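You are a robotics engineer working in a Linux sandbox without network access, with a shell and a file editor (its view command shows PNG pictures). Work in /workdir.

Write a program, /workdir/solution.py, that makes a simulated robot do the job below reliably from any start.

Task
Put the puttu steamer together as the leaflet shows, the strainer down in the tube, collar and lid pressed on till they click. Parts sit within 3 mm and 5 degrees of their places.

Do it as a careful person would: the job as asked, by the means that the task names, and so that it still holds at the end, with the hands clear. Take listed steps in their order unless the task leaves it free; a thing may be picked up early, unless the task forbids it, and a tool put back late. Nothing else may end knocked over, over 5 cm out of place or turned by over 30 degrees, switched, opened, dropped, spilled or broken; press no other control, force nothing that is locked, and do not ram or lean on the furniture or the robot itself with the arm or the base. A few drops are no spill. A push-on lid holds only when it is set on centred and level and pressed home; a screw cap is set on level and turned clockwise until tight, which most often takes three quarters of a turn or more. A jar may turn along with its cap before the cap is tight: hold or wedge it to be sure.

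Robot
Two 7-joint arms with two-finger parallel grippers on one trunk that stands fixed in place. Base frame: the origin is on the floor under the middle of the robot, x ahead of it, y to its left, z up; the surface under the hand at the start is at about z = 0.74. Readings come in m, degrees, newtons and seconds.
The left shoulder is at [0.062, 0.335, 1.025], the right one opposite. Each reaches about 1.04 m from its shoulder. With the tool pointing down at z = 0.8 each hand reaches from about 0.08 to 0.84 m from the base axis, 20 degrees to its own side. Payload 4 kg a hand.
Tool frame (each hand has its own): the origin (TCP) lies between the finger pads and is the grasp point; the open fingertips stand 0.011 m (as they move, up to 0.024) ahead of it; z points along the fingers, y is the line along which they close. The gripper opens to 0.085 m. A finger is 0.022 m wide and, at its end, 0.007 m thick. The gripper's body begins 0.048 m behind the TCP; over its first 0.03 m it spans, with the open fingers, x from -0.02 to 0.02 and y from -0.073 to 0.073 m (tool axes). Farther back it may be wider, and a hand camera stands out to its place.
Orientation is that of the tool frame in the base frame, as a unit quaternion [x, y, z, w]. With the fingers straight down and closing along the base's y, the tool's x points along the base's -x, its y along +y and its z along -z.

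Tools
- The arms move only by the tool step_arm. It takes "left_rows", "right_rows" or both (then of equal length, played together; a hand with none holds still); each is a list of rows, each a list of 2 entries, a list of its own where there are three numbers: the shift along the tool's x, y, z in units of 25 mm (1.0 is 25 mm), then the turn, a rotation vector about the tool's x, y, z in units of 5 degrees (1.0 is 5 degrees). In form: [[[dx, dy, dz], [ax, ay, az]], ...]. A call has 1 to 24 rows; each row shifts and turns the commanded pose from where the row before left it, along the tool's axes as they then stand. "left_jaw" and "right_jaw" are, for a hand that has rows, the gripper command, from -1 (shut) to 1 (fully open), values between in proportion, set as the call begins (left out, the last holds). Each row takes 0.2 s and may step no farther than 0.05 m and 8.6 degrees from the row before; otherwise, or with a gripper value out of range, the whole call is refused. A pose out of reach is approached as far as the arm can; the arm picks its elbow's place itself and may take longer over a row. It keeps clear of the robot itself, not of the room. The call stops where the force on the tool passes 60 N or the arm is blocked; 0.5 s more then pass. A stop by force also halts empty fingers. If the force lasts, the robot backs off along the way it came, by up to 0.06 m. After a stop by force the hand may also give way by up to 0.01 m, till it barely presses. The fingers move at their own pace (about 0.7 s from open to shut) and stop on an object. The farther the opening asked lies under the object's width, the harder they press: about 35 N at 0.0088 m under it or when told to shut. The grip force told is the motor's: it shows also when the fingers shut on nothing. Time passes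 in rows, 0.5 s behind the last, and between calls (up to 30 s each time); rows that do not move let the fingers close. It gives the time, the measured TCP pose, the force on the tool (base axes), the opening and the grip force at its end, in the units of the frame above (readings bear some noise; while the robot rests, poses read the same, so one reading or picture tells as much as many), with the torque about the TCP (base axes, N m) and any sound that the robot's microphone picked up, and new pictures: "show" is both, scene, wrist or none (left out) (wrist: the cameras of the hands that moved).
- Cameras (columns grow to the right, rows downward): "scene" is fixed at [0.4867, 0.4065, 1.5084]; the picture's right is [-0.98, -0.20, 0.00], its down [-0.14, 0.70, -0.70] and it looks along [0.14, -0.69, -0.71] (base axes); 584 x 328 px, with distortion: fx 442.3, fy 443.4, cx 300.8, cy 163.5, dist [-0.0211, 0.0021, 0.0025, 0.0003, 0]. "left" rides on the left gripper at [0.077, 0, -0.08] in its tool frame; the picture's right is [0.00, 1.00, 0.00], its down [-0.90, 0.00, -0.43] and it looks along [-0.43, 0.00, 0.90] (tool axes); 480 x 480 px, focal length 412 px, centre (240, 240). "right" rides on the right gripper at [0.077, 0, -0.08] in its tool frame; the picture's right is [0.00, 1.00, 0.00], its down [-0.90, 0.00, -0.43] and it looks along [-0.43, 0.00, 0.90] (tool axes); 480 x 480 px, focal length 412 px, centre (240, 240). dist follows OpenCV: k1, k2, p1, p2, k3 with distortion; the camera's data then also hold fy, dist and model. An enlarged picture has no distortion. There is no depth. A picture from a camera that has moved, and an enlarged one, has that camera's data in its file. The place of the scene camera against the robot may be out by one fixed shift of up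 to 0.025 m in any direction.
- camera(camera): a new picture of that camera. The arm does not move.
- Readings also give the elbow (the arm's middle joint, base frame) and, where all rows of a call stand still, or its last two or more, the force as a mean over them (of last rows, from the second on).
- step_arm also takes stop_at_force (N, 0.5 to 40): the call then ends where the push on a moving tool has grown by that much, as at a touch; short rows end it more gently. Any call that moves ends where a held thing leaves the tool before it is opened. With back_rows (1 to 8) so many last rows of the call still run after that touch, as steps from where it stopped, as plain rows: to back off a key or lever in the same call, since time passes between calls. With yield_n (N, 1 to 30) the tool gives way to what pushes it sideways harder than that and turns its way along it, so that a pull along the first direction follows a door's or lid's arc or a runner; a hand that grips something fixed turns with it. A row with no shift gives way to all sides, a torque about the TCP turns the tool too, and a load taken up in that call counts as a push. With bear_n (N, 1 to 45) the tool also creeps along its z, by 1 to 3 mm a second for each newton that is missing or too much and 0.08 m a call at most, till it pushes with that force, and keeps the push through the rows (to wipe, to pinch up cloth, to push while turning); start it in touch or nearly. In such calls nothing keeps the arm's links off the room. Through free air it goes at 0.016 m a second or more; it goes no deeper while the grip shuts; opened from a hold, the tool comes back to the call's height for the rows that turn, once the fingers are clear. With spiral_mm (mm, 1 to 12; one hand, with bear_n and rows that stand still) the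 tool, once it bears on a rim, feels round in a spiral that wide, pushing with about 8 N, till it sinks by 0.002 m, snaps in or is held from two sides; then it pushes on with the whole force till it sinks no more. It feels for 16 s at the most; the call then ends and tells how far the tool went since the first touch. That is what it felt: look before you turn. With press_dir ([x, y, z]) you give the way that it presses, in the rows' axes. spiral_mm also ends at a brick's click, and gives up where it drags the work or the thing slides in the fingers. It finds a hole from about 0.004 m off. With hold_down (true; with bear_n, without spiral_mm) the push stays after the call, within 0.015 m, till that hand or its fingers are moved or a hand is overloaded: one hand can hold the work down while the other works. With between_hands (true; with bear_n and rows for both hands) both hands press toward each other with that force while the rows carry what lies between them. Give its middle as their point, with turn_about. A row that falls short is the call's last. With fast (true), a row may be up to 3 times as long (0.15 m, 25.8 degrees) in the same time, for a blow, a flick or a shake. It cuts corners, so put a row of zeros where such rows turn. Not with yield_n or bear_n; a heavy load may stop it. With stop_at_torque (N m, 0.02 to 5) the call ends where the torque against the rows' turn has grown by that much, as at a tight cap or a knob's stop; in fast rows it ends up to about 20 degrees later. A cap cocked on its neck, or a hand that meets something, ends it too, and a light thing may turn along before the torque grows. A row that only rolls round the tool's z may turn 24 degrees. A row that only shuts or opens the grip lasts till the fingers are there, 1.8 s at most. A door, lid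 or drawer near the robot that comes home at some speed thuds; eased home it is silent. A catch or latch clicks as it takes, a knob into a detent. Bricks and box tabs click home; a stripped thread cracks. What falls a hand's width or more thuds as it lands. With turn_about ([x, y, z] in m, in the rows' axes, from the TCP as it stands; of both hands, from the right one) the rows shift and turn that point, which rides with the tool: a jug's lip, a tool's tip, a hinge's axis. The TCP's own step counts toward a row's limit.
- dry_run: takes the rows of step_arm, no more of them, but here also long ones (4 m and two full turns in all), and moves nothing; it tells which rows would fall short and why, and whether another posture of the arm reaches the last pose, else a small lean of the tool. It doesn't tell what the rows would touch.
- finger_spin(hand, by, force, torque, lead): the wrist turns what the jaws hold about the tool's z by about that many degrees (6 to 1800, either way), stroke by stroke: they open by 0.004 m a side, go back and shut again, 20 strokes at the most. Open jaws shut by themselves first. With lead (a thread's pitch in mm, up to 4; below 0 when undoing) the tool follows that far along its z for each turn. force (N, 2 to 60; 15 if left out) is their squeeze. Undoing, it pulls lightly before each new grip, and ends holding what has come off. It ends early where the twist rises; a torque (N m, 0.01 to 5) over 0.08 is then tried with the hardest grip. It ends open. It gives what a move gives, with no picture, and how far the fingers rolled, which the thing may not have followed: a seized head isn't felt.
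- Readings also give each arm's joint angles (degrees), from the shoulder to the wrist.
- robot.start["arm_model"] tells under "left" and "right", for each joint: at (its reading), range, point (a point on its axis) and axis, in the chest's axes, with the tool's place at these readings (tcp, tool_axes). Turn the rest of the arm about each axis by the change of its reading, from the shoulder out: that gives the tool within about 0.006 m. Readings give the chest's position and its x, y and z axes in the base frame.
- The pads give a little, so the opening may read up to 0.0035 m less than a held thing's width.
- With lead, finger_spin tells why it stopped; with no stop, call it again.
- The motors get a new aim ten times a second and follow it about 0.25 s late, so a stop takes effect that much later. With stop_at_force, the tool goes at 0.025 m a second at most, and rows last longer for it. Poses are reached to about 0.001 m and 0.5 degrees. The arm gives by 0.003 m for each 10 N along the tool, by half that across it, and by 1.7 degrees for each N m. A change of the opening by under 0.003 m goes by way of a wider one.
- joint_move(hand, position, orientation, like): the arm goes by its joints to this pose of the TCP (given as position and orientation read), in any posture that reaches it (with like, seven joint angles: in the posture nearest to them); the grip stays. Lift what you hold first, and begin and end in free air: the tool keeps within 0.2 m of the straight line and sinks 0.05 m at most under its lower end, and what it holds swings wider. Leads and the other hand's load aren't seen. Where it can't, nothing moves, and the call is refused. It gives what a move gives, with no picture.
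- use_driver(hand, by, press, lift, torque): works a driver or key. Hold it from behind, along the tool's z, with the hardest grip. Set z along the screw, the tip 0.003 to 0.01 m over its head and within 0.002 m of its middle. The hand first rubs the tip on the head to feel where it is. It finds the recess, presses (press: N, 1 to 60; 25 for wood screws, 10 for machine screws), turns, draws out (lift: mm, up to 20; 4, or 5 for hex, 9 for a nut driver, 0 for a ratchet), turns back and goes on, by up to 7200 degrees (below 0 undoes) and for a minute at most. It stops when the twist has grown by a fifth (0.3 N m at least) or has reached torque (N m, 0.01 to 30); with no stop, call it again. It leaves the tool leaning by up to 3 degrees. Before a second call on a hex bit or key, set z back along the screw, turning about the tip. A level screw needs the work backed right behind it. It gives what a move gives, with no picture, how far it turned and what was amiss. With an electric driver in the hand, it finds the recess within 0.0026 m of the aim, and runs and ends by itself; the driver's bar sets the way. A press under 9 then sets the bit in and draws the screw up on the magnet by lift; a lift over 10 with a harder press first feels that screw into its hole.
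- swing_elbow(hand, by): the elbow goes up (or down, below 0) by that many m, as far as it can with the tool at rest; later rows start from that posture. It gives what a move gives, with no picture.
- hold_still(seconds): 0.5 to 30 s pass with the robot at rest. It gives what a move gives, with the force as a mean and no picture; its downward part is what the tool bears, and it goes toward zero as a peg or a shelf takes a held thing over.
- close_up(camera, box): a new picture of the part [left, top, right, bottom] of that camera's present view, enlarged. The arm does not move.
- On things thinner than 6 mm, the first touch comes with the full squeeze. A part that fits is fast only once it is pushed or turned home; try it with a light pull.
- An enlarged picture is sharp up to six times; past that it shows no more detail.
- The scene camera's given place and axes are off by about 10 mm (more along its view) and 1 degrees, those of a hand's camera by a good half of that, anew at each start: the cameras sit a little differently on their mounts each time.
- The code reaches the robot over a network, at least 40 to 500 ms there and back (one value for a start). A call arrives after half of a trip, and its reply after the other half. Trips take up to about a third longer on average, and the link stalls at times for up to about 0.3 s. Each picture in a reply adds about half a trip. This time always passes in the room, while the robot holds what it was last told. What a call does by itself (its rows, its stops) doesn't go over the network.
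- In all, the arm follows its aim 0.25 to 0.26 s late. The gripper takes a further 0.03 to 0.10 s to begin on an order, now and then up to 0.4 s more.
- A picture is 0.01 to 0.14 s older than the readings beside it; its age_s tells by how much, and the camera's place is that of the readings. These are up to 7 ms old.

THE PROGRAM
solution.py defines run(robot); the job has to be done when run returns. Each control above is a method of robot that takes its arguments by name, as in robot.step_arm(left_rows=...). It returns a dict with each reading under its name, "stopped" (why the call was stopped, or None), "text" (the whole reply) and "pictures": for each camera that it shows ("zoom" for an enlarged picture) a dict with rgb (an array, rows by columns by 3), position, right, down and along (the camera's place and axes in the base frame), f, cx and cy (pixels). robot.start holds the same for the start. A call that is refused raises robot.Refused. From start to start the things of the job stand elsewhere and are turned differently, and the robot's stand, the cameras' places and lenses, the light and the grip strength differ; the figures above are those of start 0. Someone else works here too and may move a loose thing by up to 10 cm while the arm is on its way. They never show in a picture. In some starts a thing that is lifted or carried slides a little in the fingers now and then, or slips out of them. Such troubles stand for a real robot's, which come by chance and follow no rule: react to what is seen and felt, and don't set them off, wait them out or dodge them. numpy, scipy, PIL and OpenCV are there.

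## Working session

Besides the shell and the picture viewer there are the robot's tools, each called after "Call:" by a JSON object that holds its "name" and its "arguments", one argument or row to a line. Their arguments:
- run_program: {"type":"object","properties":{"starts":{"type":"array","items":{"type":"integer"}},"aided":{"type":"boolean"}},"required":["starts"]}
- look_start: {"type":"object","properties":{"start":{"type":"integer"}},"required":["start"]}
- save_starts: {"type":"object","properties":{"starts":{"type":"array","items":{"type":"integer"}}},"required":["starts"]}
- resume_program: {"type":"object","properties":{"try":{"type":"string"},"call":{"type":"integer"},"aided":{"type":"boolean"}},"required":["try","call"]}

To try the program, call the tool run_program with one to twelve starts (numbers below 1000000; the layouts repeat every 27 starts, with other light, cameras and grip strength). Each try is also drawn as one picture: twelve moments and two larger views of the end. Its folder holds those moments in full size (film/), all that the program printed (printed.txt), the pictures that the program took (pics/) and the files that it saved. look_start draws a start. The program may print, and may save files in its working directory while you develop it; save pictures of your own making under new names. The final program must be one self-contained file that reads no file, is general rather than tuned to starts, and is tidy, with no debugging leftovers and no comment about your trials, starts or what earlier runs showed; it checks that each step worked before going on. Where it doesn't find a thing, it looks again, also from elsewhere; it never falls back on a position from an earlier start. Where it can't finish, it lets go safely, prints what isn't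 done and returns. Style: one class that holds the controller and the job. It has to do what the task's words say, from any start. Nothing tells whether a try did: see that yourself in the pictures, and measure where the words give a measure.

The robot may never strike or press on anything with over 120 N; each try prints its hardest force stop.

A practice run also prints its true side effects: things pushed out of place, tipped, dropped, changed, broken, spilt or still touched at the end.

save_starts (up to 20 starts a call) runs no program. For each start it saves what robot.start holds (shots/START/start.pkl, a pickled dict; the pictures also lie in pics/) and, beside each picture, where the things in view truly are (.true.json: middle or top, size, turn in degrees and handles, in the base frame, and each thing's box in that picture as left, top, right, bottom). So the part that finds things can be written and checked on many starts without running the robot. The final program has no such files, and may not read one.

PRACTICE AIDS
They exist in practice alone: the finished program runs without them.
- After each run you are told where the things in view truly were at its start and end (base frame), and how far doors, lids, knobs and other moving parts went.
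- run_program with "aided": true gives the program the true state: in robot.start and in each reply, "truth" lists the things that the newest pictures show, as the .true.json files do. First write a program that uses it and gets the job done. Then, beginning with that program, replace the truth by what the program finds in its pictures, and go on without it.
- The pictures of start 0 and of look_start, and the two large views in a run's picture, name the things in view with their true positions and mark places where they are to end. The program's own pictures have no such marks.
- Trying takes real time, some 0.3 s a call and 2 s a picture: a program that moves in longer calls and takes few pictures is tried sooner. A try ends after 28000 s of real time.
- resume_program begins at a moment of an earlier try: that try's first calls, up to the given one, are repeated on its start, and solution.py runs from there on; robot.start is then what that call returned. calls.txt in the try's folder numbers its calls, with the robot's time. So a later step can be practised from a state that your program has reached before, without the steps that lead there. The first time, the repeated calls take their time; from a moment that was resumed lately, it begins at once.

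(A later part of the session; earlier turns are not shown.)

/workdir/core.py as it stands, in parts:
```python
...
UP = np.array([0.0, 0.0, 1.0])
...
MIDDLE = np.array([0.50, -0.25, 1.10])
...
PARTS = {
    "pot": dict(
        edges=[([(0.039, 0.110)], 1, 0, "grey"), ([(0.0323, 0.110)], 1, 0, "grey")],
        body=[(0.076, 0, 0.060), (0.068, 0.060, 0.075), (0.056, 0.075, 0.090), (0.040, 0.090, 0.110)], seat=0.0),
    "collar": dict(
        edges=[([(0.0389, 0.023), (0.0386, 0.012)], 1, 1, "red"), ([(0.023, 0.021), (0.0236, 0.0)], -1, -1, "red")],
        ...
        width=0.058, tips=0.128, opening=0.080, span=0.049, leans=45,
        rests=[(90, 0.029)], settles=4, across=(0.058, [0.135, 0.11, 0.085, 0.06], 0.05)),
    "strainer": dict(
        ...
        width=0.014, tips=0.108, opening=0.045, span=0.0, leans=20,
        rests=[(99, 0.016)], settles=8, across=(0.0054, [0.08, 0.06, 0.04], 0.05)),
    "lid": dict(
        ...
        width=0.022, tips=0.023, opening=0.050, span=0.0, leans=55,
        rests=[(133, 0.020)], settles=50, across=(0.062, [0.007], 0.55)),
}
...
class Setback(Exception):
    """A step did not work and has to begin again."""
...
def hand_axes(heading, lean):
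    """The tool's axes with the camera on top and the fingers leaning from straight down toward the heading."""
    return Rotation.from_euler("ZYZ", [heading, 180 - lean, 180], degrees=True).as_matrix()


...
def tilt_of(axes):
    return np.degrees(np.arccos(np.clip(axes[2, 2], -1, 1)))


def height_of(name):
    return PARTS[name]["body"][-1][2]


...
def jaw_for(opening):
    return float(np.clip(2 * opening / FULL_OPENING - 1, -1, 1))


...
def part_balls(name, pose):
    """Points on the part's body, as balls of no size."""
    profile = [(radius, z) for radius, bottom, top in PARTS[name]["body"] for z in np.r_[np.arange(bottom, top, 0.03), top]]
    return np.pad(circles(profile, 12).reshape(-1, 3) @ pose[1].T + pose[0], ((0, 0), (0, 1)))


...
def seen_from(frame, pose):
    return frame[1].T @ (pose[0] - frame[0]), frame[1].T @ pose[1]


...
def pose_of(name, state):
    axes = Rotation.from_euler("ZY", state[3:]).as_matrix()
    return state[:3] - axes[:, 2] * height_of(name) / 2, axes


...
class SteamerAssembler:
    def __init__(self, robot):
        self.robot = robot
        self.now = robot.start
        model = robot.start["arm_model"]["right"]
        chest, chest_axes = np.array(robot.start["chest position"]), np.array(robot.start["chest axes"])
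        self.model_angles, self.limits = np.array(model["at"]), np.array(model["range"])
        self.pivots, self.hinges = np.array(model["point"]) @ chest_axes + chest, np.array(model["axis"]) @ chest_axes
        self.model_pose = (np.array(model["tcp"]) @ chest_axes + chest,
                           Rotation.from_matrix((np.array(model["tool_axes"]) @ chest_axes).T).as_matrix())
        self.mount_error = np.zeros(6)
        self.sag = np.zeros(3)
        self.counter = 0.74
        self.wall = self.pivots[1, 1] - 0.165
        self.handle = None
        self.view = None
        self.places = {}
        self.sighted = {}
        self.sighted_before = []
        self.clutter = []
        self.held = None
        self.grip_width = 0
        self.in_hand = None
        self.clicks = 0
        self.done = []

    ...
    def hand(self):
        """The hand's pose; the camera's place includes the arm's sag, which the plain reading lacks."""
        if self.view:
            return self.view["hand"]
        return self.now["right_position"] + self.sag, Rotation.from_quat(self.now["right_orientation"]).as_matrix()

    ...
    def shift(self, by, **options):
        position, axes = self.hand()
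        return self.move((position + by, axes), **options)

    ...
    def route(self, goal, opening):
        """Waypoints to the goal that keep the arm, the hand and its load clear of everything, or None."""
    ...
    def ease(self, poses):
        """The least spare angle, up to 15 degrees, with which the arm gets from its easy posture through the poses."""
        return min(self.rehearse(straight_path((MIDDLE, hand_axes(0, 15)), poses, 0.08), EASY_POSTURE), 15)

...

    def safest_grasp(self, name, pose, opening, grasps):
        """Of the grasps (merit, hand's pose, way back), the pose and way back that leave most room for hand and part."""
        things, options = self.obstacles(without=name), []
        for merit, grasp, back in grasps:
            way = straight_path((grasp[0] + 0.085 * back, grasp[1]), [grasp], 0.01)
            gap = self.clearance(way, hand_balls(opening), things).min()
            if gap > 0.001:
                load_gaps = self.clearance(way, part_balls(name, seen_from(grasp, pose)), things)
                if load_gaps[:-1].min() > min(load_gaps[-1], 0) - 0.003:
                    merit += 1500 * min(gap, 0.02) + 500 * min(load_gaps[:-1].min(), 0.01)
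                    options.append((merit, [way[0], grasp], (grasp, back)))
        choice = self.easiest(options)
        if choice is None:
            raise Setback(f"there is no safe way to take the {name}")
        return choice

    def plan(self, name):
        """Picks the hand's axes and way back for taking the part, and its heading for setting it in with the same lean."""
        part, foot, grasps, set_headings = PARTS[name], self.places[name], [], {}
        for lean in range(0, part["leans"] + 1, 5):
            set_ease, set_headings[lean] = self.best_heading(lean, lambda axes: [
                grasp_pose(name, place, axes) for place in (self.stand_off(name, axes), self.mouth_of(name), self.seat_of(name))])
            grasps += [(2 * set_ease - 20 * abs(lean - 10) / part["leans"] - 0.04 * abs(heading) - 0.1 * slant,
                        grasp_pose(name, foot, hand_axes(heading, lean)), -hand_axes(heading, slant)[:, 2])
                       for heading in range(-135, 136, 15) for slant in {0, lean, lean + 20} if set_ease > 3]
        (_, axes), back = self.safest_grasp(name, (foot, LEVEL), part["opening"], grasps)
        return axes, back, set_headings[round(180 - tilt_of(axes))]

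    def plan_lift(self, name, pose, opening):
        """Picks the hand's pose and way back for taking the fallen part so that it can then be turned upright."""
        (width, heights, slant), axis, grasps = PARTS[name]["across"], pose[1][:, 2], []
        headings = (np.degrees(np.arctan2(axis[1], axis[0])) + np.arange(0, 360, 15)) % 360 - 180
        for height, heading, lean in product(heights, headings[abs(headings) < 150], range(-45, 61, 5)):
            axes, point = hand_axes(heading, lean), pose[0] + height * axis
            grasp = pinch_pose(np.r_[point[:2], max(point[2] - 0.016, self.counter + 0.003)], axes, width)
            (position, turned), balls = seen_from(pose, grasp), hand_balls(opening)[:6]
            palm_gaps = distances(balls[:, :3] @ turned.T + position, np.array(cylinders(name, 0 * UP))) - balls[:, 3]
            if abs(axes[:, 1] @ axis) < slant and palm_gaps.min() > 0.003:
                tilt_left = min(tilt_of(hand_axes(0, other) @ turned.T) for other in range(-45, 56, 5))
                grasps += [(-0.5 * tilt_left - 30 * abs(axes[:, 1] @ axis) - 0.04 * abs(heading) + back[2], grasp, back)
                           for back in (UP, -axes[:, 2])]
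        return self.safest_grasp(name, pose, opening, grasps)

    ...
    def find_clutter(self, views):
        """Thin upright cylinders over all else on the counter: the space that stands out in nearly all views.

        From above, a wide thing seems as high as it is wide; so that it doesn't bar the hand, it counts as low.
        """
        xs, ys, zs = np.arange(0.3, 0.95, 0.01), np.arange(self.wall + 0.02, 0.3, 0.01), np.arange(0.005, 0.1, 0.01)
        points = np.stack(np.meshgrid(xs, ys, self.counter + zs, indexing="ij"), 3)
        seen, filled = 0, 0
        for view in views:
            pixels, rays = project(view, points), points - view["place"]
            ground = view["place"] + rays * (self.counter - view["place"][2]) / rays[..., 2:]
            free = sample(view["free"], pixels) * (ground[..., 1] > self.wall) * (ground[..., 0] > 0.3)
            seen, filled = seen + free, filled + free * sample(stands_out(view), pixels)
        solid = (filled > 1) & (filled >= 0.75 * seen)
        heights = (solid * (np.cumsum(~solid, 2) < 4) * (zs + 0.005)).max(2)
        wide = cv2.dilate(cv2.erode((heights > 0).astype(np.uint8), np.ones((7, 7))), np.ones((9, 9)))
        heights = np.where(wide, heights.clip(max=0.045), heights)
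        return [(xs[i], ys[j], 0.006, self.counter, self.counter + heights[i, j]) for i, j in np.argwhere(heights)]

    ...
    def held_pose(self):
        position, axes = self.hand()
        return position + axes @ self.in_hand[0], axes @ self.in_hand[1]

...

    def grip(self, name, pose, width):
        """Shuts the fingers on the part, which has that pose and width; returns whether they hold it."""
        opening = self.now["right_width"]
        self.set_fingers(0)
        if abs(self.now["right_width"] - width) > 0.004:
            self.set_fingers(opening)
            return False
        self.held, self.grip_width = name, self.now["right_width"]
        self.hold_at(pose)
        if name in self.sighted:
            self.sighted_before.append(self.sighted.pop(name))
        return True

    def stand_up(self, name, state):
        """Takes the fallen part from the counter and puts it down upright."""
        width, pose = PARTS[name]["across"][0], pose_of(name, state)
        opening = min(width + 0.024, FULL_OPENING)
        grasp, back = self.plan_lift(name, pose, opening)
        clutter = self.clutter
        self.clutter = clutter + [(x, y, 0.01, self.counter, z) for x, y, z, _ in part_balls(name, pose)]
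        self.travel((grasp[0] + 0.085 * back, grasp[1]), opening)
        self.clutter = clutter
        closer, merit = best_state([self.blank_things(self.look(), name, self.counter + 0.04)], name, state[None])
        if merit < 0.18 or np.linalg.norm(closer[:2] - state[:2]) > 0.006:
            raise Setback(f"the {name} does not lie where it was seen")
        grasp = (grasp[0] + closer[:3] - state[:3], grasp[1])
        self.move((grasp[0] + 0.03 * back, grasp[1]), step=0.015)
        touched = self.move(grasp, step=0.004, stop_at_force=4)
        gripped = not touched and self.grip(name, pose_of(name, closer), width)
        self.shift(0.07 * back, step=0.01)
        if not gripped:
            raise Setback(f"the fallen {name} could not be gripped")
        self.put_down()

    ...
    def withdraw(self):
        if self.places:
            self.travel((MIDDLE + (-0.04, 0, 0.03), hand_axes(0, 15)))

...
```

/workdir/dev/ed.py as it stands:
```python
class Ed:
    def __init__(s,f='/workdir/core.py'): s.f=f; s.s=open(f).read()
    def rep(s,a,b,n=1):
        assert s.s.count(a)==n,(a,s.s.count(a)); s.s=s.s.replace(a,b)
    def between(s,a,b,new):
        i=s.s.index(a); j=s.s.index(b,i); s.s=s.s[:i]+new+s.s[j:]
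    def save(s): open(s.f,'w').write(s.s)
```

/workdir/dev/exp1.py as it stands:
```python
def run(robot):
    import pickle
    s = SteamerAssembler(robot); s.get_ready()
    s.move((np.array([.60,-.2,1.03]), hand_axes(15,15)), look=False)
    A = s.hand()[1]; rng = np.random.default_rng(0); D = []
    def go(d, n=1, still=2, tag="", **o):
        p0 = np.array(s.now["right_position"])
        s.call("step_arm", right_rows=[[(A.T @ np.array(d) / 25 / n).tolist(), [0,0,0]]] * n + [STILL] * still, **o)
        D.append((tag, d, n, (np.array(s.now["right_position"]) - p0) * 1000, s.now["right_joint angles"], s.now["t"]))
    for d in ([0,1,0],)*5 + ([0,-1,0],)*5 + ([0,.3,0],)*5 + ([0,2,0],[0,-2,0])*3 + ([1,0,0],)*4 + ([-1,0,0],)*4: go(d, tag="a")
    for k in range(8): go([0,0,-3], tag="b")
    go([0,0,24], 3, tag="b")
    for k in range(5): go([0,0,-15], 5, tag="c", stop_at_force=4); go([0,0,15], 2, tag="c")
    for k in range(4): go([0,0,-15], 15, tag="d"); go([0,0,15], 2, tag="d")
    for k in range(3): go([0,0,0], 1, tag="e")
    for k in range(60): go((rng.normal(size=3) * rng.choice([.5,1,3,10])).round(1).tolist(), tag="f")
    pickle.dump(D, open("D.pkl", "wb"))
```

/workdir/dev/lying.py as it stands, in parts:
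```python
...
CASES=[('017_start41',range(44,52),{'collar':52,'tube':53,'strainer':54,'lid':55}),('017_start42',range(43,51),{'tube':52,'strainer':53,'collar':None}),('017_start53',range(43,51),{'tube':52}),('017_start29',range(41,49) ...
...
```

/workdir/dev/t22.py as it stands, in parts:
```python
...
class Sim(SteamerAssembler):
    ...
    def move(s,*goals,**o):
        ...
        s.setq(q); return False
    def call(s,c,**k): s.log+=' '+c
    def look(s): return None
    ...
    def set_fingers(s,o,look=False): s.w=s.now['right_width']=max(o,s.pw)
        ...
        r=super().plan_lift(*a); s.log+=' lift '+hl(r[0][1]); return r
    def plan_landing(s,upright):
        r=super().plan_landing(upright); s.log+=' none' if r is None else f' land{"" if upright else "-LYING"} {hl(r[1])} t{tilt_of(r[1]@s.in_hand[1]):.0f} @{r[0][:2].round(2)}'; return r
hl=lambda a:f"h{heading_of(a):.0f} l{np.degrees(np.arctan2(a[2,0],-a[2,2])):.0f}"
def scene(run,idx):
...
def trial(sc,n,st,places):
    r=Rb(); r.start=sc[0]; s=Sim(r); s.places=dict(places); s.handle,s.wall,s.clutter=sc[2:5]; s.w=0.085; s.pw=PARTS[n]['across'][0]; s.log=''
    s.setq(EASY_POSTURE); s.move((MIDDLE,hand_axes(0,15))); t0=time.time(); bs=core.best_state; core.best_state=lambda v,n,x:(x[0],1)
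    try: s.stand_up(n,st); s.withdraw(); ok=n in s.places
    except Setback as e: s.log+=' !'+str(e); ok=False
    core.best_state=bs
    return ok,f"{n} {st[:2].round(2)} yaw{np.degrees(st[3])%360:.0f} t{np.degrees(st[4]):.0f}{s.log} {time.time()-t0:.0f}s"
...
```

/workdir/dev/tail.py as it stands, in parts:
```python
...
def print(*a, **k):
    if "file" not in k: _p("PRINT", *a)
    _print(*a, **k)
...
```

```bash
cd /workdir; cut -c1-260 runs/018_start3/dev.txt
```

```text
[1] t=3.1  left_rows=10 p=[ 461.3 -424.9 1109.6] F=[ 0.9 -0.7 -0.3] w=85.1 
[2] t=8.6  rows=24 p=[ 492.  -250.2 1096.2] F=[ 0.1  0.8 -0.2] w=85.1 
[3] t=9.7  rows=2 p=[ 499.3 -250.  1100. ] F=[-0.2 -0.3  1. ] w=85.1 
[4] t=10.8 joint_move position=[0.5, -0.25, 1.1] p=[ 500.1 -250.3 1100.2] F=[0.7 0.4 0.2] w=85.1 
     get_ready None 
[5] t=15.4  rows=10 p=[ 619.  -150.2 1020.3] F=[-0.2 -0.1  0.2] w=85.1 
   pred [ 65.   65.1  67.7 139.9  -2.3 -85.6 -57. ] low 1 [ 231.1   14.2 1196.3] 
   real [ 62.7  61.1  63.2 140.   -2.2 -86.1 -51.4] [ 240.2   -3.7 1223.6] miss [-1.  -0.2  0.3] [-0.  -0.3 -0. ]
[6] t=19.0  rows=10 p=[ 498.9 -247.9 1098.9] F=[-0.4 -1.3 -0.8] w=85.1 
   pred [60.4 10.5 58.7 91.4 -8.7 68.2 -1.2] low 1 [ 108.1 -262.9 1437.5] 
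   real [57.9  9.5 54.6 91.9 -7.4 67.3 -2.7] [ 107.2 -270.  1439. ] miss [-1.1  2.1 -1.1] [-0.3  0.3 -0.2]
[7] t=20.5 joint_move position=[0.5, -0.25, 1.1] p=[ 500.1 -250.6 1100.5] F=[-0.1 -0.4  0.4] w=85.1 
[8] t=24.5  rows=9 p=[ 500.7 -216.  1028.5] F=[ 0.   0.7 -0.4] w=85.1  right hand out of reach, approached as far as the arm can: row 7 (row 7: joint 4 at its end (1 is at the shoulder); short by 0.009 m and 5.0 degrees)
   pred [  54.7   46.1   15.   156.4  138.1   93.5 -202.3] low 24 [ 240.4  -84.9 1315.5] 
   real [  33.1    7.    -1.7  144.9  130.7   42.8 -156.1] [ 108.1 -306.1 1441.4] miss [  0.7 -16.   28.5] [  0.2 -21.1  -0.1]
[9] t=28.4  rows=7 p=[ 498.9 -248.7 1101.2] F=[0.7 0.7 0.1] w=85.1 
   pred [ 26.3   7.6  16.3  90.5   0.6  67.5 -10.5] low 21 [ 114.1 -309.7 1441.6] 
   real [ 27.6   7.5  17.6  90.4   0.4  67.7 -10.5] [ 114.4 -307.2 1441.7] miss [-1.1  1.3  1.2] [-0.   0.1  0. ]
[10] t=30.2 joint_move position=[0.5, -0.25, 1.1] p=[ 500.  -249.6 1099.5] F=[-0.2  0.1  0.2] w=85.1 
[11] t=33.9  rows=9 p=[ 451.5  -49.4 1001.1] F=[ 1.2 -0.3  0.4] w=85.1 
   pred [  90.9   42.3   23.   116.7   76.1   68.4 -153.9] low 44 [  61.6  -44.9 1334.2] 
   real [  93.8   43.    27.5  117.    75.4   65.4 -153.4] [  48.8  -40.2 1331.7] miss [1.5 0.6 1.1] [-0.1  0.1 -0.4]
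[12] t=37.5  rows=9 p=[ 497.7 -251.2 1102. ] F=[0.3 0.2 0.3] w=85.1 
   pred [48.9  8.6 43.5 91.1 -4.6 67.7 -5.4] low 43 [ 110.  -283.8 1440.1] 
   real [ 27.5   7.2  17.9  90.5   0.3  67.8 -10.1] [ 112.2 -308.9 1443.3] miss [-2.3 -1.2  2. ] [-0.1 -0.1 -0. ]
[13] t=39.4 joint_move position=[0.5, -0.25, 1.1] p=[ 500.4 -249.9 1099.6] F=[-0.9  0.2  0.5] w=85.1 
[14] t=43.7  rows=11 p=[ 550.3 -100.3 1001.6] F=[ 0.3 -0.1 -0.1] w=85.1 
   pred [  15.9   40.6   30.1  128.1 -113.2   91.7  158.7] low 29 [ 327.5 -260.6 1342.3] 
   real [  15.4   40.4   29.6  127.9 -113.    91.6  158.8] [ 326.3 -263.9 1342.8] miss [ 0.3 -0.3  1.6] [-0.1  0.2 -0.1]
[15] t=48.0  rows=11 p=[ 498.6 -248.8 1099. ] F=[ 0.5 -0.1  0.5] w=85.1 
   pred [45.6  8.3 39.4 91.1 -3.7 67.6 -6.3] low 30 [ 110.6 -288.4 1440.5] 
   real [53.4  9.  48.7 91.6 -5.6 67.6 -4.8] [ 108.8 -278.1 1439.8] miss [-1.4  1.2 -1. ] [-0.  -0.1  0.3]
[16] t=49.0 joint_move position=[0.5, -0.25, 1.1] p=[ 499.9 -250.2 1099.6] F=[-0.1  0.8  0.4] w=85.1 
[17] t=51.5  rows=8 p=[399.7 -99.5 999.7] F=[0.8 0.5 0.5] w=85.1 
   pred [ 37.2  48.8  33.6  62.3 -31.  120.3  -7.7] low 68 [ 317.9 -142.4 1299.5] 
   real [ 32.   47.3  21.   61.6 -25.7 117.7 -13.6] [ 326.1 -168.8 1308.4] miss [-0.3  0.5 -0.3] [ 0.3 -0.  -0.4]
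[18] t=54.0  rows=8 p=[ 498.  -251.5 1099.7] F=[ 0.3 -0.2 -0.2] w=85.1 
   pred [38.5  7.9 30.8 90.9 -2.  67.5 -8. ] low 68 [ 111.9 -297.  1441.1] 
   real [36.7  7.4 29.  91.3 -1.9 67.3 -8.1] [ 110.7 -301.4 1442.8] miss [-2.  -1.5 -0.3] [-0.4  0.1  0.2]
[19] t=55.3 joint_move position=[0.5, -0.25, 1.1] p=[ 500.2 -249.8 1099.7] F=[-0.9  0.2  0.2] w=85.1 
[20] t=58.6  rows=13 p=[ 419.2 -102.1  999.8] F=[-0.1  1.3  0.5] w=85.1 
   pred [ 17.   46.1  32.4  93.9 -63.3 112.2 -25.7] low 67 [ 354.4 -246.6 1313.8] 
   real [  8.6  43.8  18.3  93.2 -58.4 104.9 -30.4] [ 350.1 -293.2 1325.5] miss [-0.8 -2.1 -0.2] [ 0.4 -0.3 -0.3]
[21] t=61.9  rows=13 p=[ 499.  -249.3 1100.7] F=[ 0.5 -0.5 -1.3] w=85.1 
   pred [31.9  7.7 23.  90.6 -0.6 67.5 -9.4] low 67 [ 113.1 -304.1 1441.4] 
   real [30.4  7.4 20.9 90.7 -0.1 67.5 -9.9] [ 111.  -306.2 1440.7] miss [-1.   0.7  0.7] [-0.   0.1  0. ]
[22] t=63.6 joint_move position=[0.5, -0.25, 1.1] p=[ 499.5 -249.8 1099.7] F=[-0.3  0.   0.2] w=85.1 
END {'pot': ([0.683, -0.287, 0.795], 0), 'tube': ([0.763, -0.127, 0.817], 0), 'strainer': ([0.5, -0.179, 0.801], 0), 'collar': ([0.458, -0.392, 0.752], 0), 'lid': ([0.612, -0.443, 0.759], 0)}
```

```bash
cd /workdir/dev; python3 - <<'EOT'
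from ed import Ed
e=Ed()
e.rep('''(self.limits[:, 1] - angles).min(),
                        angles[3] - 12, abs(angles[5]) - 10)''','''(self.limits[:, 1] - angles).min(), angles[3] - 12)''')
e.rep('''        halfway = ((start[0]''','''        if at_ends[1] < -0.007:
            return None
        halfway = ((start[0]''')
e.rep('''upright = sorted(product((1, 0.6, 0.3), repeat=2), key=sum, reverse=True)''','''upright = sorted(product((1, 0.5, 0), repeat=2), key=sum, reverse=True)''')
e.between('''        if waypoints is None:
            self.call("swing_elbow"''','''    def ease(''','''        if waypoints is None:
            self.go_to_middle()
            waypoints = self.route(goal, widest)
        if waypoints is None:
            raise Setback("the arm has no free way")
        self.move(*waypoints, **({} if opening is None else {"right_jaw": jaw_for(opening)}))
        miss = seen_from(goal, self.hand())
        if np.linalg.norm(miss[0]) > 0.015 or tilt_of(miss[1]) > 4:
            raise Setback("the arm fell short")

    def go_to_middle(self):
        """Brings the arm to its easy posture, above everything."""
        waypoints = self.route(MIDDLE_POSE, self.now["right_width"])
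        if waypoints is None:
            self.call("swing_elbow", hand="right", by=0.15)
            waypoints = self.route(MIDDLE_POSE, self.now["right_width"])
        if waypoints is None:
            raise Setback("the arm has no free way")
        self.move(*waypoints, look=False)
        self.take_easy_posture()

    def take_easy_posture(self):
        orientation = Rotation.from_matrix(MIDDLE_POSE[1]).as_quat().tolist()
        self.call("joint_move", hand="right", position=MIDDLE.tolist(), orientation=orientation, like=EASY_POSTURE)

''')
e.rep("(MIDDLE, hand_axes(0, 15))","MIDDLE_POSE",3)
e.rep('''EASY_POSTURE = [45''','''MIDDLE_POSE = MIDDLE, Rotation.from_euler("ZYZ", [0, 165, 180], degrees=True).as_matrix()
EASY_POSTURE = [45''')
e.rep('''        self.withdraw()
        self.take_easy_posture()
''','''        self.go_to_middle()
''')
e.rep("(x, y, 0.01, self.counter, z)","(x, y, 0, self.counter, z)")
e.save()
EOT
sed -i "s/    def call(s,c,\*\*k): s.log+=' '+c/    def call(s,c,**k):\n        s.log+=' '+c\n        if c=='joint_move': s.setq(EASY_POSTURE); s.move(MIDDLE_POSE)/" t22.py; python3 t22.py
```

```text
017_start41 True collar [ 0.62 -0.3 ] yaw0 t180 lift h0 l55 land h-30 l-50 t75 @[ 0.41 -0.05] 11s
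017_start41 True tube [0.62 0.01] yaw191 t90 lift h11 l50 land h-45 l-40 t0 @[ 0.4 -0.2] 5s
017_start41 False strainer [ 0.47 -0.17] yaw227 t99 lift h-133 l-25 land h-30 l70 t4 @[ 0.39 -0.04] swing_elbow !the arm has no free way 40s
017_start41 False lid [ 0.62 -0.38] yaw304 t133 lift h-56 l0 none land-LYING h-135 l0 t133 @[ 0.41 -0.19] 5s
017_start42 False tube [0.64 0.02] yaw179 t90 lift h-1 l0 none land-LYING h0 l0 t90 @[0.39 0.  ] 10s
017_start42 False strainer [0.41 0.04] yaw90 t99 lift h90 l-40 land h-15 l60 t1 @[0.39 0.01] swing_elbow !the arm has no free way 62s
017_start53 True tube [0.55 0.03] yaw157 t90 lift h-23 l60 land h0 l-30 t0 @[ 0.4  -0.35] 19s
017_start29 False lid [ 0.64 -0.5 ] yaw39 t133 lift h-96 l50 none land-LYING h15 l50 t133 @[0.4  0.04] 17s
015_start9 True lid [ 0.54 -0.45] yaw109 t133 lift h94 l-40 land h-15 l60 t35 @[0.39 0.  ] 19s
015_start11 False strainer [0.64 0.06] yaw80 t99 !there is no safe way to take the strainer 3s
```

```bash
cd /workdir/dev; cat > t23.py <<'EOT'
from t22 import *
import t22,collections
S={run:scene(run,idx) for run,idx,_ in CASES}
r0=SteamerAssembler.route
def route(s,goal,o):
    why=collections.Counter(); c0,h0=s.clearance,s.rehearse
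    def reh(poses,q):
        r=h0(poses,q); why['reh%d'%(r>3)]+=1; why[round(r)]+=1; return r
    s.rehearse=reh; r=r0(s,goal,o); del s.rehearse
    print('  route',goal[0].round(2),hl(goal[1]),'from q',s.now['right_joint angles'].round(),None if r is None else 'ok',dict(why)); return r
Sim.route=route
for run,n in (('017_start41','strainer'),('017_start42','strainer')):
    sc=S[run]; print(trial(sc,n,sc[5][n],sc[1]))
sc=S['015_start11']; st=sc[5]['strainer']; C=np.array(sc[4]); near=C[np.hypot(*(C[:,:2]-st[:2]).T)<0.085]
print(st, pose_of('strainer',st)[0])
for x in np.unique(near[:,0])[::-1]: print(round(x,2),' '.join('%3d'%(1000*(near[(near[:,0]==x)&(near[:,1]==y),4]-.74).sum()) for y in np.unique(near[:,1])[::-1]))
print(np.unique(near[:,1])[::-1]*1000)
EOT
python3 t23.py
```

```text
  route [ 0.48 -0.16  0.85] h-133 l-25 from q [49.  9. 44. 91. -5. 68. -5.] ok {'reh1': 1, 19: 1}
  route [ 0.39 -0.04  0.83] h-30 l70 from q [ 38.  30.  35. 126. -80.  32. -71.] ok {'reh1': 1, 19: 1}
  route [ 0.46 -0.25  1.13] h0 l15 from q [ 119.   83.   66.  108.   -2.   40. -105.] None {}
  route [ 0.5  -0.25  1.1 ] h0 l15 from q [ 119.   83.   66.  108.   -2.   40. -105.] None {}
  route [ 0.5  -0.25  1.1 ] h0 l15 from q [ 119.   83.   66.  108.   -2.   40. -105.] None {}
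(False, 'strainer [ 0.47 -0.17] yaw227 t99 lift h-133 l-25 land h-30 l70 t4 @[ 0.39 -0.04] swing_elbow !the arm has no free way 38s')
  route [0.41 0.03 0.85] h90 l-40 from q [49.  9. 44. 91. -5. 68. -5.] ok {'reh0': 4, -22: 3, -26: 1, 'reh1': 1, 3: 1}
  route [0.39 0.01 0.83] h-15 l60 from q [65. 64. 19. 52.  7. 98. 38.] ok {'reh1': 1, 19: 1}
  route [ 0.46 -0.25  1.13] h0 l15 from q [122.  77.  71. 115. -19.  24. -79.] None {}
  route [ 0.5  -0.25  1.1 ] h0 l15 from q [122.  77.  71. 115. -19.  24. -79.] None {}
  route [ 0.5  -0.25  1.1 ] h0 l15 from q [122.  77.  71. 115. -19.  24. -79.] None {}
(False, 'strainer [0.41 0.04] yaw90 t99 lift h90 l-40 land h-15 l60 t1 @[0.39 0.01] swing_elbow !the arm has no free way 79s')
[0.64 0.06 0.76 1.39 1.73] [ 0.63 -0.    0.77]
0.72   0   0   0  45  45  45  45  45  45
0.71   0   0  40  45  45  45  45  45  45
0.7   0  30  20  40  45  45  40  45  40
0.69   0  10  30  45  45  45  45  45  45
0.68  10  20  40  45  45  45  45  45  45
0.67   0  20  40  45  45  45  45  45  40
0.59   0   0   0   0  20  40  40   0   0
0.58   0   0   0  10  50  70  80  80   0
0.57   0   0   0  20  50  80 100 100 100
0.56   0   0   0   0   0   0  80 100   0
[122. 112. 102.  92.  82.  72.  62.  52.  42.]
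```

```bash
cd /workdir/dev; python3 - <<'EOT'
from ed import Ed
e=Ed()
e.between('''        wide = cv2.dilate(''','''        return [(xs[i]''','''        inward = cv2.distanceTransform((heights > 0).astype(np.uint8), cv2.DIST_C, 3)
        heights = np.where(cv2.dilate(inward, np.ones((9, 9))) > 3, np.minimum(heights, 0.015 * inward.clip(max=3)), heights)
''')
e.rep('''        self.held = None
        self.set_fingers(self.grip_width + room)
        self.shift(0.045 * UP, step=0.015)''','''        """Opens the fingers by that much and lifts them off the part."""
        top, self.held = part_balls(self.held, self.held_pose())[:, 2].max(), None
        self.set_fingers(self.grip_width + room)
        self.shift((max(top - self.hand()[0][2], 0) + 0.045) * UP, step=0.015)''')
e.save()
EOT
rm /tmp/scene_*; python3 t22.py; (python3 t22.py lid 1 14 > /tmp/a.txt; python3 t22.py collar 1 4 >> /tmp/a.txt) & (python3 t22.py tube 1 9; python3 t22.py strainer 1 9) > /tmp/b.txt; wait; cat /tmp/a.txt /tmp/b.txt
```

```text
017_start41 True collar [ 0.62 -0.3 ] yaw0 t180 lift h0 l55 land h-30 l-50 t75 @[ 0.41 -0.05] 7s
017_start41 True tube [0.62 0.01] yaw191 t90 lift h11 l50 land h-45 l-40 t0 @[ 0.4 -0.2] 4s
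017_start41 True strainer [ 0.47 -0.17] yaw227 t99 lift h-133 l-25 land h-30 l70 t4 @[ 0.39 -0.04] 7s
017_start41 False lid [ 0.62 -0.38] yaw304 t133 lift h-56 l0 none land-LYING h-135 l0 t133 @[ 0.41 -0.19] 4s
017_start42 False tube [0.64 0.02] yaw179 t90 lift h-1 l0 none land-LYING h0 l0 t90 @[0.39 0.  ] 8s
017_start42 True strainer [0.41 0.04] yaw90 t99 lift h90 l-40 land h-15 l60 t1 @[0.39 0.01] 12s
017_start53 True tube [0.55 0.03] yaw157 t90 lift h-23 l60 land h0 l-30 t0 @[ 0.4  -0.35] 16s
017_start29 False lid [ 0.64 -0.5 ] yaw39 t133 lift h-96 l50 none land-LYING h15 l50 t133 @[0.4  0.04] 11s
015_start9 True lid [ 0.54 -0.45] yaw109 t133 lift h94 l-40 land h-15 l60 t35 @[0.39 0.  ] 15s
015_start11 False strainer [0.64 0.06] yaw80 t99 !there is no safe way to take the strainer 2s
Still running in the background as job /tmp/bash_jobs.1000/d6960ccaf687 (pid 4595).
```

```bash
cat /tmp/a.txt /tmp/b.txt
```

```text
False pot[ 0.58 -0.2 ] w-0.49 lid [ 0.76 -0.45] yaw341 t133 !there is no safe way to take the lid 7s
False pot[ 0.6  -0.24] w-0.54 lid [ 0.5  -0.41] yaw298 t133 lift h-62 l-10 none land-LYING h-135 l-10 t133 @[0.41 0.06] 21s
False pot[ 0.58 -0.2 ] w-0.49 lid [ 0.6 -0.4] yaw284 t133 lift h104 l5 none land-LYING h0 l5 t133 @[ 0.41 -0.35] 11s
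True pot[ 0.68 -0.17] w-0.49 lid [ 0.56 -0.44] yaw145 t133 lift h-65 l60 land h-15 l-45 t38 @[ 0.41 -0.25] 4s
False pot[ 0.56 -0.16] w-0.49 lid [ 0.46 -0.4 ] yaw270 t133 lift h90 l0 none land-LYING h0 l-0 t133 @[ 0.41 -0.35] 10s
False pot[ 0.68 -0.17] w-0.49 lid [ 0.57 -0.17] yaw346 t133 lift h-14 l20 none land-LYING h-135 l20 t133 @[ 0.41 -0.19] 4s
False pot[ 0.56 -0.16] w-0.49 lid [ 0.67 -0.31] yaw100 t133 lift h100 l10 none land-LYING h135 l10 t133 @[ 0.41 -0.  ] 17s
False pot[ 0.6  -0.18] w-0.49 lid [ 0.77 -0.33] yaw42 t133 !there is no safe way to take the lid 3s
False pot[ 0.6  -0.18] w-0.49 lid [ 0.4  -0.33] yaw165 t133 lift h-15 l5 none land-LYING h0 l5 t133 @[ 0.41 -0.05] 10s
True pot[ 0.56 -0.18] w-0.49 lid [ 0.4  -0.29] yaw307 t133 lift h-53 l-30 land h-15 l60 t43 @[0.39 0.01] 13s
False pot[ 0.6  -0.18] w-0.49 lid [ 0.7  -0.43] yaw29 t133 lift h59 l-25 none land-LYING h-135 l-25 t133 @[0.41 0.  ] 13s
False pot[ 0.56 -0.16] w-0.49 lid [ 0.72 -0.2 ] yaw170 t133 lift h20 l0 none land-LYING h30 l0 t133 @[ 0.41 -0.35] 21s
False pot[ 0.56 -0.16] w-0.49 lid [ 0.71 -0.39] yaw77 t133 lift h122 l-30 none land-LYING h-120 l-30 t133 @[0.41 0.  ] 19s
False pot[ 0.58 -0.2 ] w-0.49 lid [ 0.71 -0.24] yaw238 t133 lift h28 l5 none land-LYING h-30 l5 t133 @[ 0.41 -0.35] 34s
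0.14285714285714285
False pot[ 0.58 -0.2 ] w-0.49 collar [ 0.76 -0.45] yaw341 t180 !there is no safe way to take the collar 14s
False pot[ 0.6  -0.24] w-0.54 collar [ 0.5  -0.41] yaw298 t180 lift h-62 l55 none land-LYING h0 l55 t180 @[0.4  0.05] 30s
False pot[ 0.58 -0.2 ] w-0.49 collar [ 0.6 -0.4] yaw284 t180 lift h-31 l50 none land-LYING h-75 l50 t180 @[ 0.4  -0.35] 16s
False pot[ 0.68 -0.17] w-0.49 collar [ 0.56 -0.44] yaw145 t180 lift h-80 l55 none land-LYING h-15 l55 t180 @[0.4 0. ] 6s
0.0
False pot[ 0.68 -0.17] w-0.49 tube [0.57 0.09] yaw346 t90 lift h-14 l-5 none land-LYING h-135 l-5 t90 @[ 0.41 -0.19] 3s
False pot[ 0.56 -0.16] w-0.49 tube [ 0.67 -0.04] yaw100 t90 lift h-80 l20 none land-LYING h0 l20 t90 @[0.41 0.  ] 23s
True pot[ 0.6  -0.18] w-0.49 tube [ 0.4  -0.06] yaw165 t90 lift h-15 l45 land h30 l-45 t0 @[ 0.4  -0.34] 6s
True pot[ 0.56 -0.18] w-0.49 tube [ 0.4  -0.02] yaw307 t90 lift h-53 l-30 land h-15 l60 t0 @[0.39 0.  ] 9s
True pot[ 0.56 -0.16] w-0.49 tube [ 0.71 -0.12] yaw77 t90 lift h77 l0 land h-30 l90 t0 @[0.4  0.01] 24s
True pot[ 0.56 -0.18] w-0.49 tube [0.48 0.02] yaw76 t90 lift h76 l-15 land h-30 l75 t0 @[0.4 0. ] 7s
True pot[ 0.56 -0.18] w-0.49 tube [0.41 0.04] yaw59 t90 lift h59 l-30 land h-15 l60 t0 @[0.39 0.  ] 10s
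False pot[ 0.6  -0.18] w-0.49 tube [ 0.67 -0.02] yaw155 t90 lift h-25 l20 none land-LYING h0 l20 t90 @[ 0.41 -0.05] 14s
True pot[ 0.68 -0.17] w-0.49 tube [ 0.46 -0.13] yaw113 t90 lift h-67 l50 land h-45 l-40 t0 @[ 0.4 -0.2] 6s
0.6666666666666666
False pot[ 0.6  -0.24] w-0.54 strainer [ 0.5  -0.13] yaw298 t99 lift h-62 l10 none land-LYING h-135 l10 t99 @[ 0.42 -0.38] 10s
False pot[ 0.56 -0.16] w-0.49 strainer [ 0.46 -0.13] yaw270 t99 lift h-90 l25 none land-LYING h-135 l25 t99 @[0.42 0.02] 5s
False pot[ 0.68 -0.17] w-0.49 strainer [0.57 0.09] yaw346 t99 lift h-14 l-5 none land-LYING h-135 l-5 t99 @[ 0.41 -0.19] 3s
False pot[ 0.56 -0.16] w-0.49 strainer [ 0.67 -0.04] yaw100 t99 lift h-80 l20 none land-LYING h0 l20 t99 @[0.41 0.  ] 33s
True pot[ 0.6  -0.18] w-0.49 strainer [ 0.4  -0.06] yaw165 t99 lift h-15 l50 land h0 l-45 t4 @[ 0.41 -0.35] 13s
True pot[ 0.56 -0.18] w-0.49 strainer [ 0.4  -0.02] yaw307 t99 lift h-53 l-25 land h-30 l70 t4 @[0.39 0.01] 11s
```

```bash
kill -- -$(cat /tmp/bash_jobs.1000/d6960ccaf687/pid) 2>/dev/null; cd /workdir/dev; python3 - <<'EOT'
from ed import Ed
e=Ed()
e.rep("across=(0.0054, [0.08, 0.06, 0.04], 0.05)","across=(0.0054, [0.08, 0.06, 0.04, 0.025], 0.05)")
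e.rep("across=(0.058, [0.135, 0.11, 0.085, 0.06], 0.05)","across=(0.058, [0.135, 0.11, 0.085, 0.06, 0.035], 0.05)")
e.rep("across=(0.062, [0.007], 0.55)","across=(0.062, [0.007], 1)")
e.rep('''    def safest_grasp(self, name, pose, opening, grasps):''','''    def safest_grasp(self, name, pose, opening, grasps, least_gap):''')
e.rep("            if gap > 0.001:\n","            if gap > least_gap:\n")
e.rep('''part["opening"], grasps)''','''part["opening"], grasps, 0.001)''')
e.between('''            if abs(axes[:, 1] @ axis) < slant''','''    def plan_landing''','''            skew = abs(axes[:, 1] @ axis)
            if skew < slant and palm_gaps.min() > 0.003:
                tilt_left = min(tilt_of(hand_axes(0, other) @ turned.T) for other in range(-45, 61, 5))
                merit = 25 * (tilt_left < PARTS[name]["settles"]) - 0.3 * tilt_left - 100 * skew ** 2 - 0.04 * abs(heading)
                grasps += [(merit + back[2], grasp, back) for back in (UP, -axes[:, 2])]
        return self.safest_grasp(name, pose, opening, grasps, -0.004)

''')
e.rep('''    def grip(self, name, pose, width):''','''    def grip(self, name, pose, width, tolerance=0.004):''')
e.rep('''abs(self.now["right_width"] - width) > 0.004:''','''abs(self.now["right_width"] - width) > tolerance:''')
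e.rep('''self.grip(name, pose_of(name, closer), width)''','''self.grip(name, pose_of(name, closer), width, tolerance=0.7 * width)''')
e.save()
e=Ed('t22.py')
e.rep('''    try: s.stand_up(n,st); s.withdraw(); ok=n in s.places
''','''    try:
        cur=st
        for k in range(3):
            s.stand_up(n,cur); ok=n in s.places; s.go_to_middle()
            if ok: break
            f,a=s.landed[0]+s.landed[1]@s.in_hand[0],s.landed[1]@s.in_hand[1]
            cur=np.r_[(f+a[:,2]*height_of(n)/2)[:2],st[2],np.arctan2(a[1,2],a[0,2]),st[4]]; s.log+=f' => yaw{np.degrees(cur[3])%360:.0f}'
''')
e.rep("r=super().plan_landing(upright);","r=s.landed=super().plan_landing(upright);")
e.rep("s.log+=' '+c\n","s.log+=' '+c[:2]\n")
e.save()
EOT
(python3 t22.py lid 1 14 > /tmp/a.txt) & (python3 t22.py; python3 t22.py strainer 1 4) > /tmp/b.txt; wait; cat /tmp/a.txt /tmp/b.txt
```

```text
Still running in the background as job /tmp/bash_jobs.1000/1dc5fcf9e51a (pid 4785).
```

```bash
sleep 5; cat /tmp/a.txt /tmp/b.txt; top -bn1 | head -12
```

```text
False pot[ 0.58 -0.2 ] w-0.49 lid [ 0.76 -0.45] yaw341 t133 lift h116 l-15 none land-LYING h-30 l-15 t133 @[ 0.41 -0.35] jo => yaw195 lift h15 l5 none land-LYING h0 l5 t133 @[ 0.41 -0.35] jo => yaw180 lift h-0 l5 none land-LYING h0 l5 t133 @[ 0.41 -0.35] jo => yaw180 56s
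False pot[ 0.6  -0.24] w-0.54 lid [ 0.5  -0.41] yaw298 t133 lift h-62 l-5 none land-LYING h135 l-5 t133 @[ 0.41 -0.36] sw !the arm has no free way 94s
False pot[ 0.58 -0.2 ] w-0.49 lid [ 0.6 -0.4] yaw284 t133 lift h104 l5 none land-LYING h0 l5 t133 @[ 0.41 -0.35] jo => yaw180 lift h-0 l5 none land-LYING h0 l5 t133 @[ 0.41 -0.35] jo => yaw180 lift h-0 l5 none land-LYING h0 l5 t133 @[ 0.41 -0.35] jo => yaw180 61s
True pot[ 0.68 -0.17] w-0.49 lid [ 0.56 -0.44] yaw145 t133 lift h-65 l60 land h-15 l-45 t38 @[ 0.41 -0.25] jo 7s
True pot[ 0.56 -0.16] w-0.49 lid [ 0.46 -0.4 ] yaw270 t133 lift h90 l0 none land-LYING h0 l-0 t133 @[ 0.41 -0.35] jo => yaw180 lift h0 l5 none land-LYING h0 l5 t133 @[0.41 0.  ] jo => yaw180 lift h-0 l50 land h0 l-45 t38 @[ 0.41 -0.35] jo 62s
True pot[ 0.68 -0.17] w-0.49 lid [ 0.57 -0.17] yaw346 t133 lift h-14 l20 none land-LYING h-135 l20 t133 @[ 0.41 -0.19] jo => yaw225 lift h-105 l-45 land h-15 l60 t38 @[0.39 0.01] jo 16s
True pot[ 0.56 -0.16] w-0.49 lid [ 0.67 -0.31] yaw100 t133 lift h100 l10 none land-LYING h135 l10 t133 @[ 0.41 -0.  ] jo => yaw135 lift h-45 l60 land h0 l-45 t28 @[ 0.41 -0.35] jo 50s
True pot[ 0.6  -0.18] w-0.49 lid [ 0.77 -0.33] yaw42 t133 lift h27 l20 none land-LYING h135 l20 t133 @[ 0.41 -0.05] jo => yaw150 lift h-30 l60 land h0 l-45 t28 @[ 0.41 -0.35] jo 47s
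True pot[ 0.6  -0.18] w-0.49 lid [ 0.4  -0.33] yaw165 t133 lift h-60 l60 land h0 l-45 t47 @[ 0.41 -0.34] jo 20s
True pot[ 0.56 -0.18] w-0.49 lid [ 0.4  -0.29] yaw307 t133 lift h-53 l-30 land h-15 l60 t43 @[0.39 0.01] jo 19s
True pot[ 0.6  -0.18] w-0.49 lid [ 0.7  -0.43] yaw29 t133 lift h59 l-25 none land-LYING h-135 l-25 t133 @[0.41 0.  ] jo => yaw195 lift h0 l50 land h0 l-45 t40 @[ 0.41 -0.34] jo 41s
True pot[ 0.56 -0.16] w-0.49 lid [ 0.72 -0.2 ] yaw170 t133 lift h-55 l60 land h0 l-45 t47 @[ 0.41 -0.34] jo 28s
True pot[ 0.56 -0.16] w-0.49 lid [ 0.71 -0.39] yaw77 t133 lift h122 l-30 none land-LYING h-120 l-30 t133 @[0.41 0.  ] jo => yaw195 lift h-0 l50 land h0 l-45 t40 @[ 0.41 -0.34] jo 50s
017_start41 False collar [ 0.62 -0.3 ] yaw0 t180 lift h-15 l60 land h-30 l-50 t70 @[ 0.41 -0.05] sw !the arm has no free way 56s
017_start41 True tube [0.62 0.01] yaw191 t90 lift h11 l45 land h-45 l-45 t0 @[ 0.4 -0.1] jo 6s
017_start41 True strainer [ 0.47 -0.17] yaw227 t99 lift h-133 l-35 land h-15 l60 t4 @[0.39 0.01] jo 13s
017_start41 True lid [ 0.62 -0.38] yaw304 t133 lift h-56 l0 none land-LYING h-135 l0 t133 @[ 0.41 -0.19] jo => yaw225 lift h-105 l-45 land h-15 l60 t38 @[0.39 0.01] jo 19s
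017_start42 True tube [0.64 0.02] yaw179 t90 lift h-1 l0 none land-LYING h0 l0 t90 @[0.39 0.  ] jo => yaw180 lift h-0 l45 land h-60 l-45 t0 @[ 0.4 -0. ] jo 16s
017_start42 True strainer [0.41 0.04] yaw90 t99 lift h90 l-40 land h-15 l60 t1 @[0.39 0.01] jo 15s
017_start53 True tube [0.55 0.03] yaw157 t90 lift h-23 l60 land h0 l-30 t0 @[ 0.4  -0.35] jo 21s
017_start29 True lid [ 0.64 -0.5 ] yaw39 t133 lift h69 l-35 land h-15 l60 t46 @[0.39 0.06] jo 19s
015_start9 True lid [ 0.54 -0.45] yaw109 t133 lift h94 l-40 land h-15 l60 t35 @[0.39 0.  ] jo 22s
015_start11 True strainer [0.64 0.06] yaw80 t99 lift h80 l10 none land-LYING h135 l10 t99 @[ 0.43 -0.02] jo => yaw135 lift h-45 l60 land h0 l-40 t1 @[ 0.41 -0.35] jo 49s
False pot[ 0.6  -0.24] w-0.54 strainer [ 0.5  -0.13] yaw298 t99 lift h-62 l10 none land-LYING h-135 l10 t99 @[ 0.43 -0.37] jo => yaw225 lift h-135 l-10 none land-LYING h135 l-10 t99 @[ 0.42 -0.42] sw !the arm has no free way 93s
True pot[ 0.56 -0.16] w-0.49 strainer [ 0.46 -0.13] yaw270 t99 lift h-90 l20 none land-LYING h-135 l20 t99 @[ 0.43 -0.32] jo => yaw225 lift h-135 l-10 none land-LYING h135 l-10 t99 @[ 0.42 -0.02] jo => yaw135 lift h-45 l60 land h0 l-40 t1 @[ 0.41 -0.35] jo 85s
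True pot[ 0.68 -0.17] w-0.49 strainer [0.57 0.09] yaw346 t99 lift h-14 l-10 none land-LYING h-135 l-10 t99 @[ 0.42 -0.18] jo => yaw225 lift h-135 l-10 none land-LYING h135 l-10 t99 @[ 0.42 -0.22] jo => yaw135 lift h-45 l55 land h0 l-45 t1 @[ 0.41 -0.25] jo 20s
False pot[ 0.56 -0.16] w-0.49 strainer [ 0.67 -0.04] yaw100 t99 lift h100 l-15 none land-LYING h-135 l-15 t99 @[0.42 0.02] sw !the arm has no free way 102s
0.5
top - 03:06:58 up  4:23,  0 users,  load average: 1.40, 1.78, 1.56
Tasks: 82 total, 2 running, 80 sleep, 0 d-sleep, 0 stopped, 0 zombie
%Cpu(s): 51.2 us,  2.3 sy,  0.0 ni, 44.2 id,  0.0 wa,  0.0 hi,  0.0 si,  2.3 st 
MiB Mem :   3984.8 total,   3251.7 free,    433.8 used,    521.7 buff/cache     
MiB Swap:      0.0 total,      0.0 free,      0.0 used.   3551.0 avail Mem 

  PID USER      PR  NI    VIRT    RES    SHR S  %CPU  %MEM     TIME+ COMMAND
 4790 agent     20   0  515296 123560  48440 R  97.8   3.0   9:38.31 python3.13
    1 root      10 -10   67936  13452  10040 S   0.0   0.3   1:14.42 process_a+
    2 root      20   0       0      0      0 S   0.0   0.0   0:00.01 kthreadd
    3 root      20   0       0      0      0 S   0.0   0.0   0:00.00 pool_work+
    4 root       0 -20       0      0      0 I   0.0   0.0   0:00.00 kworker/R+
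```

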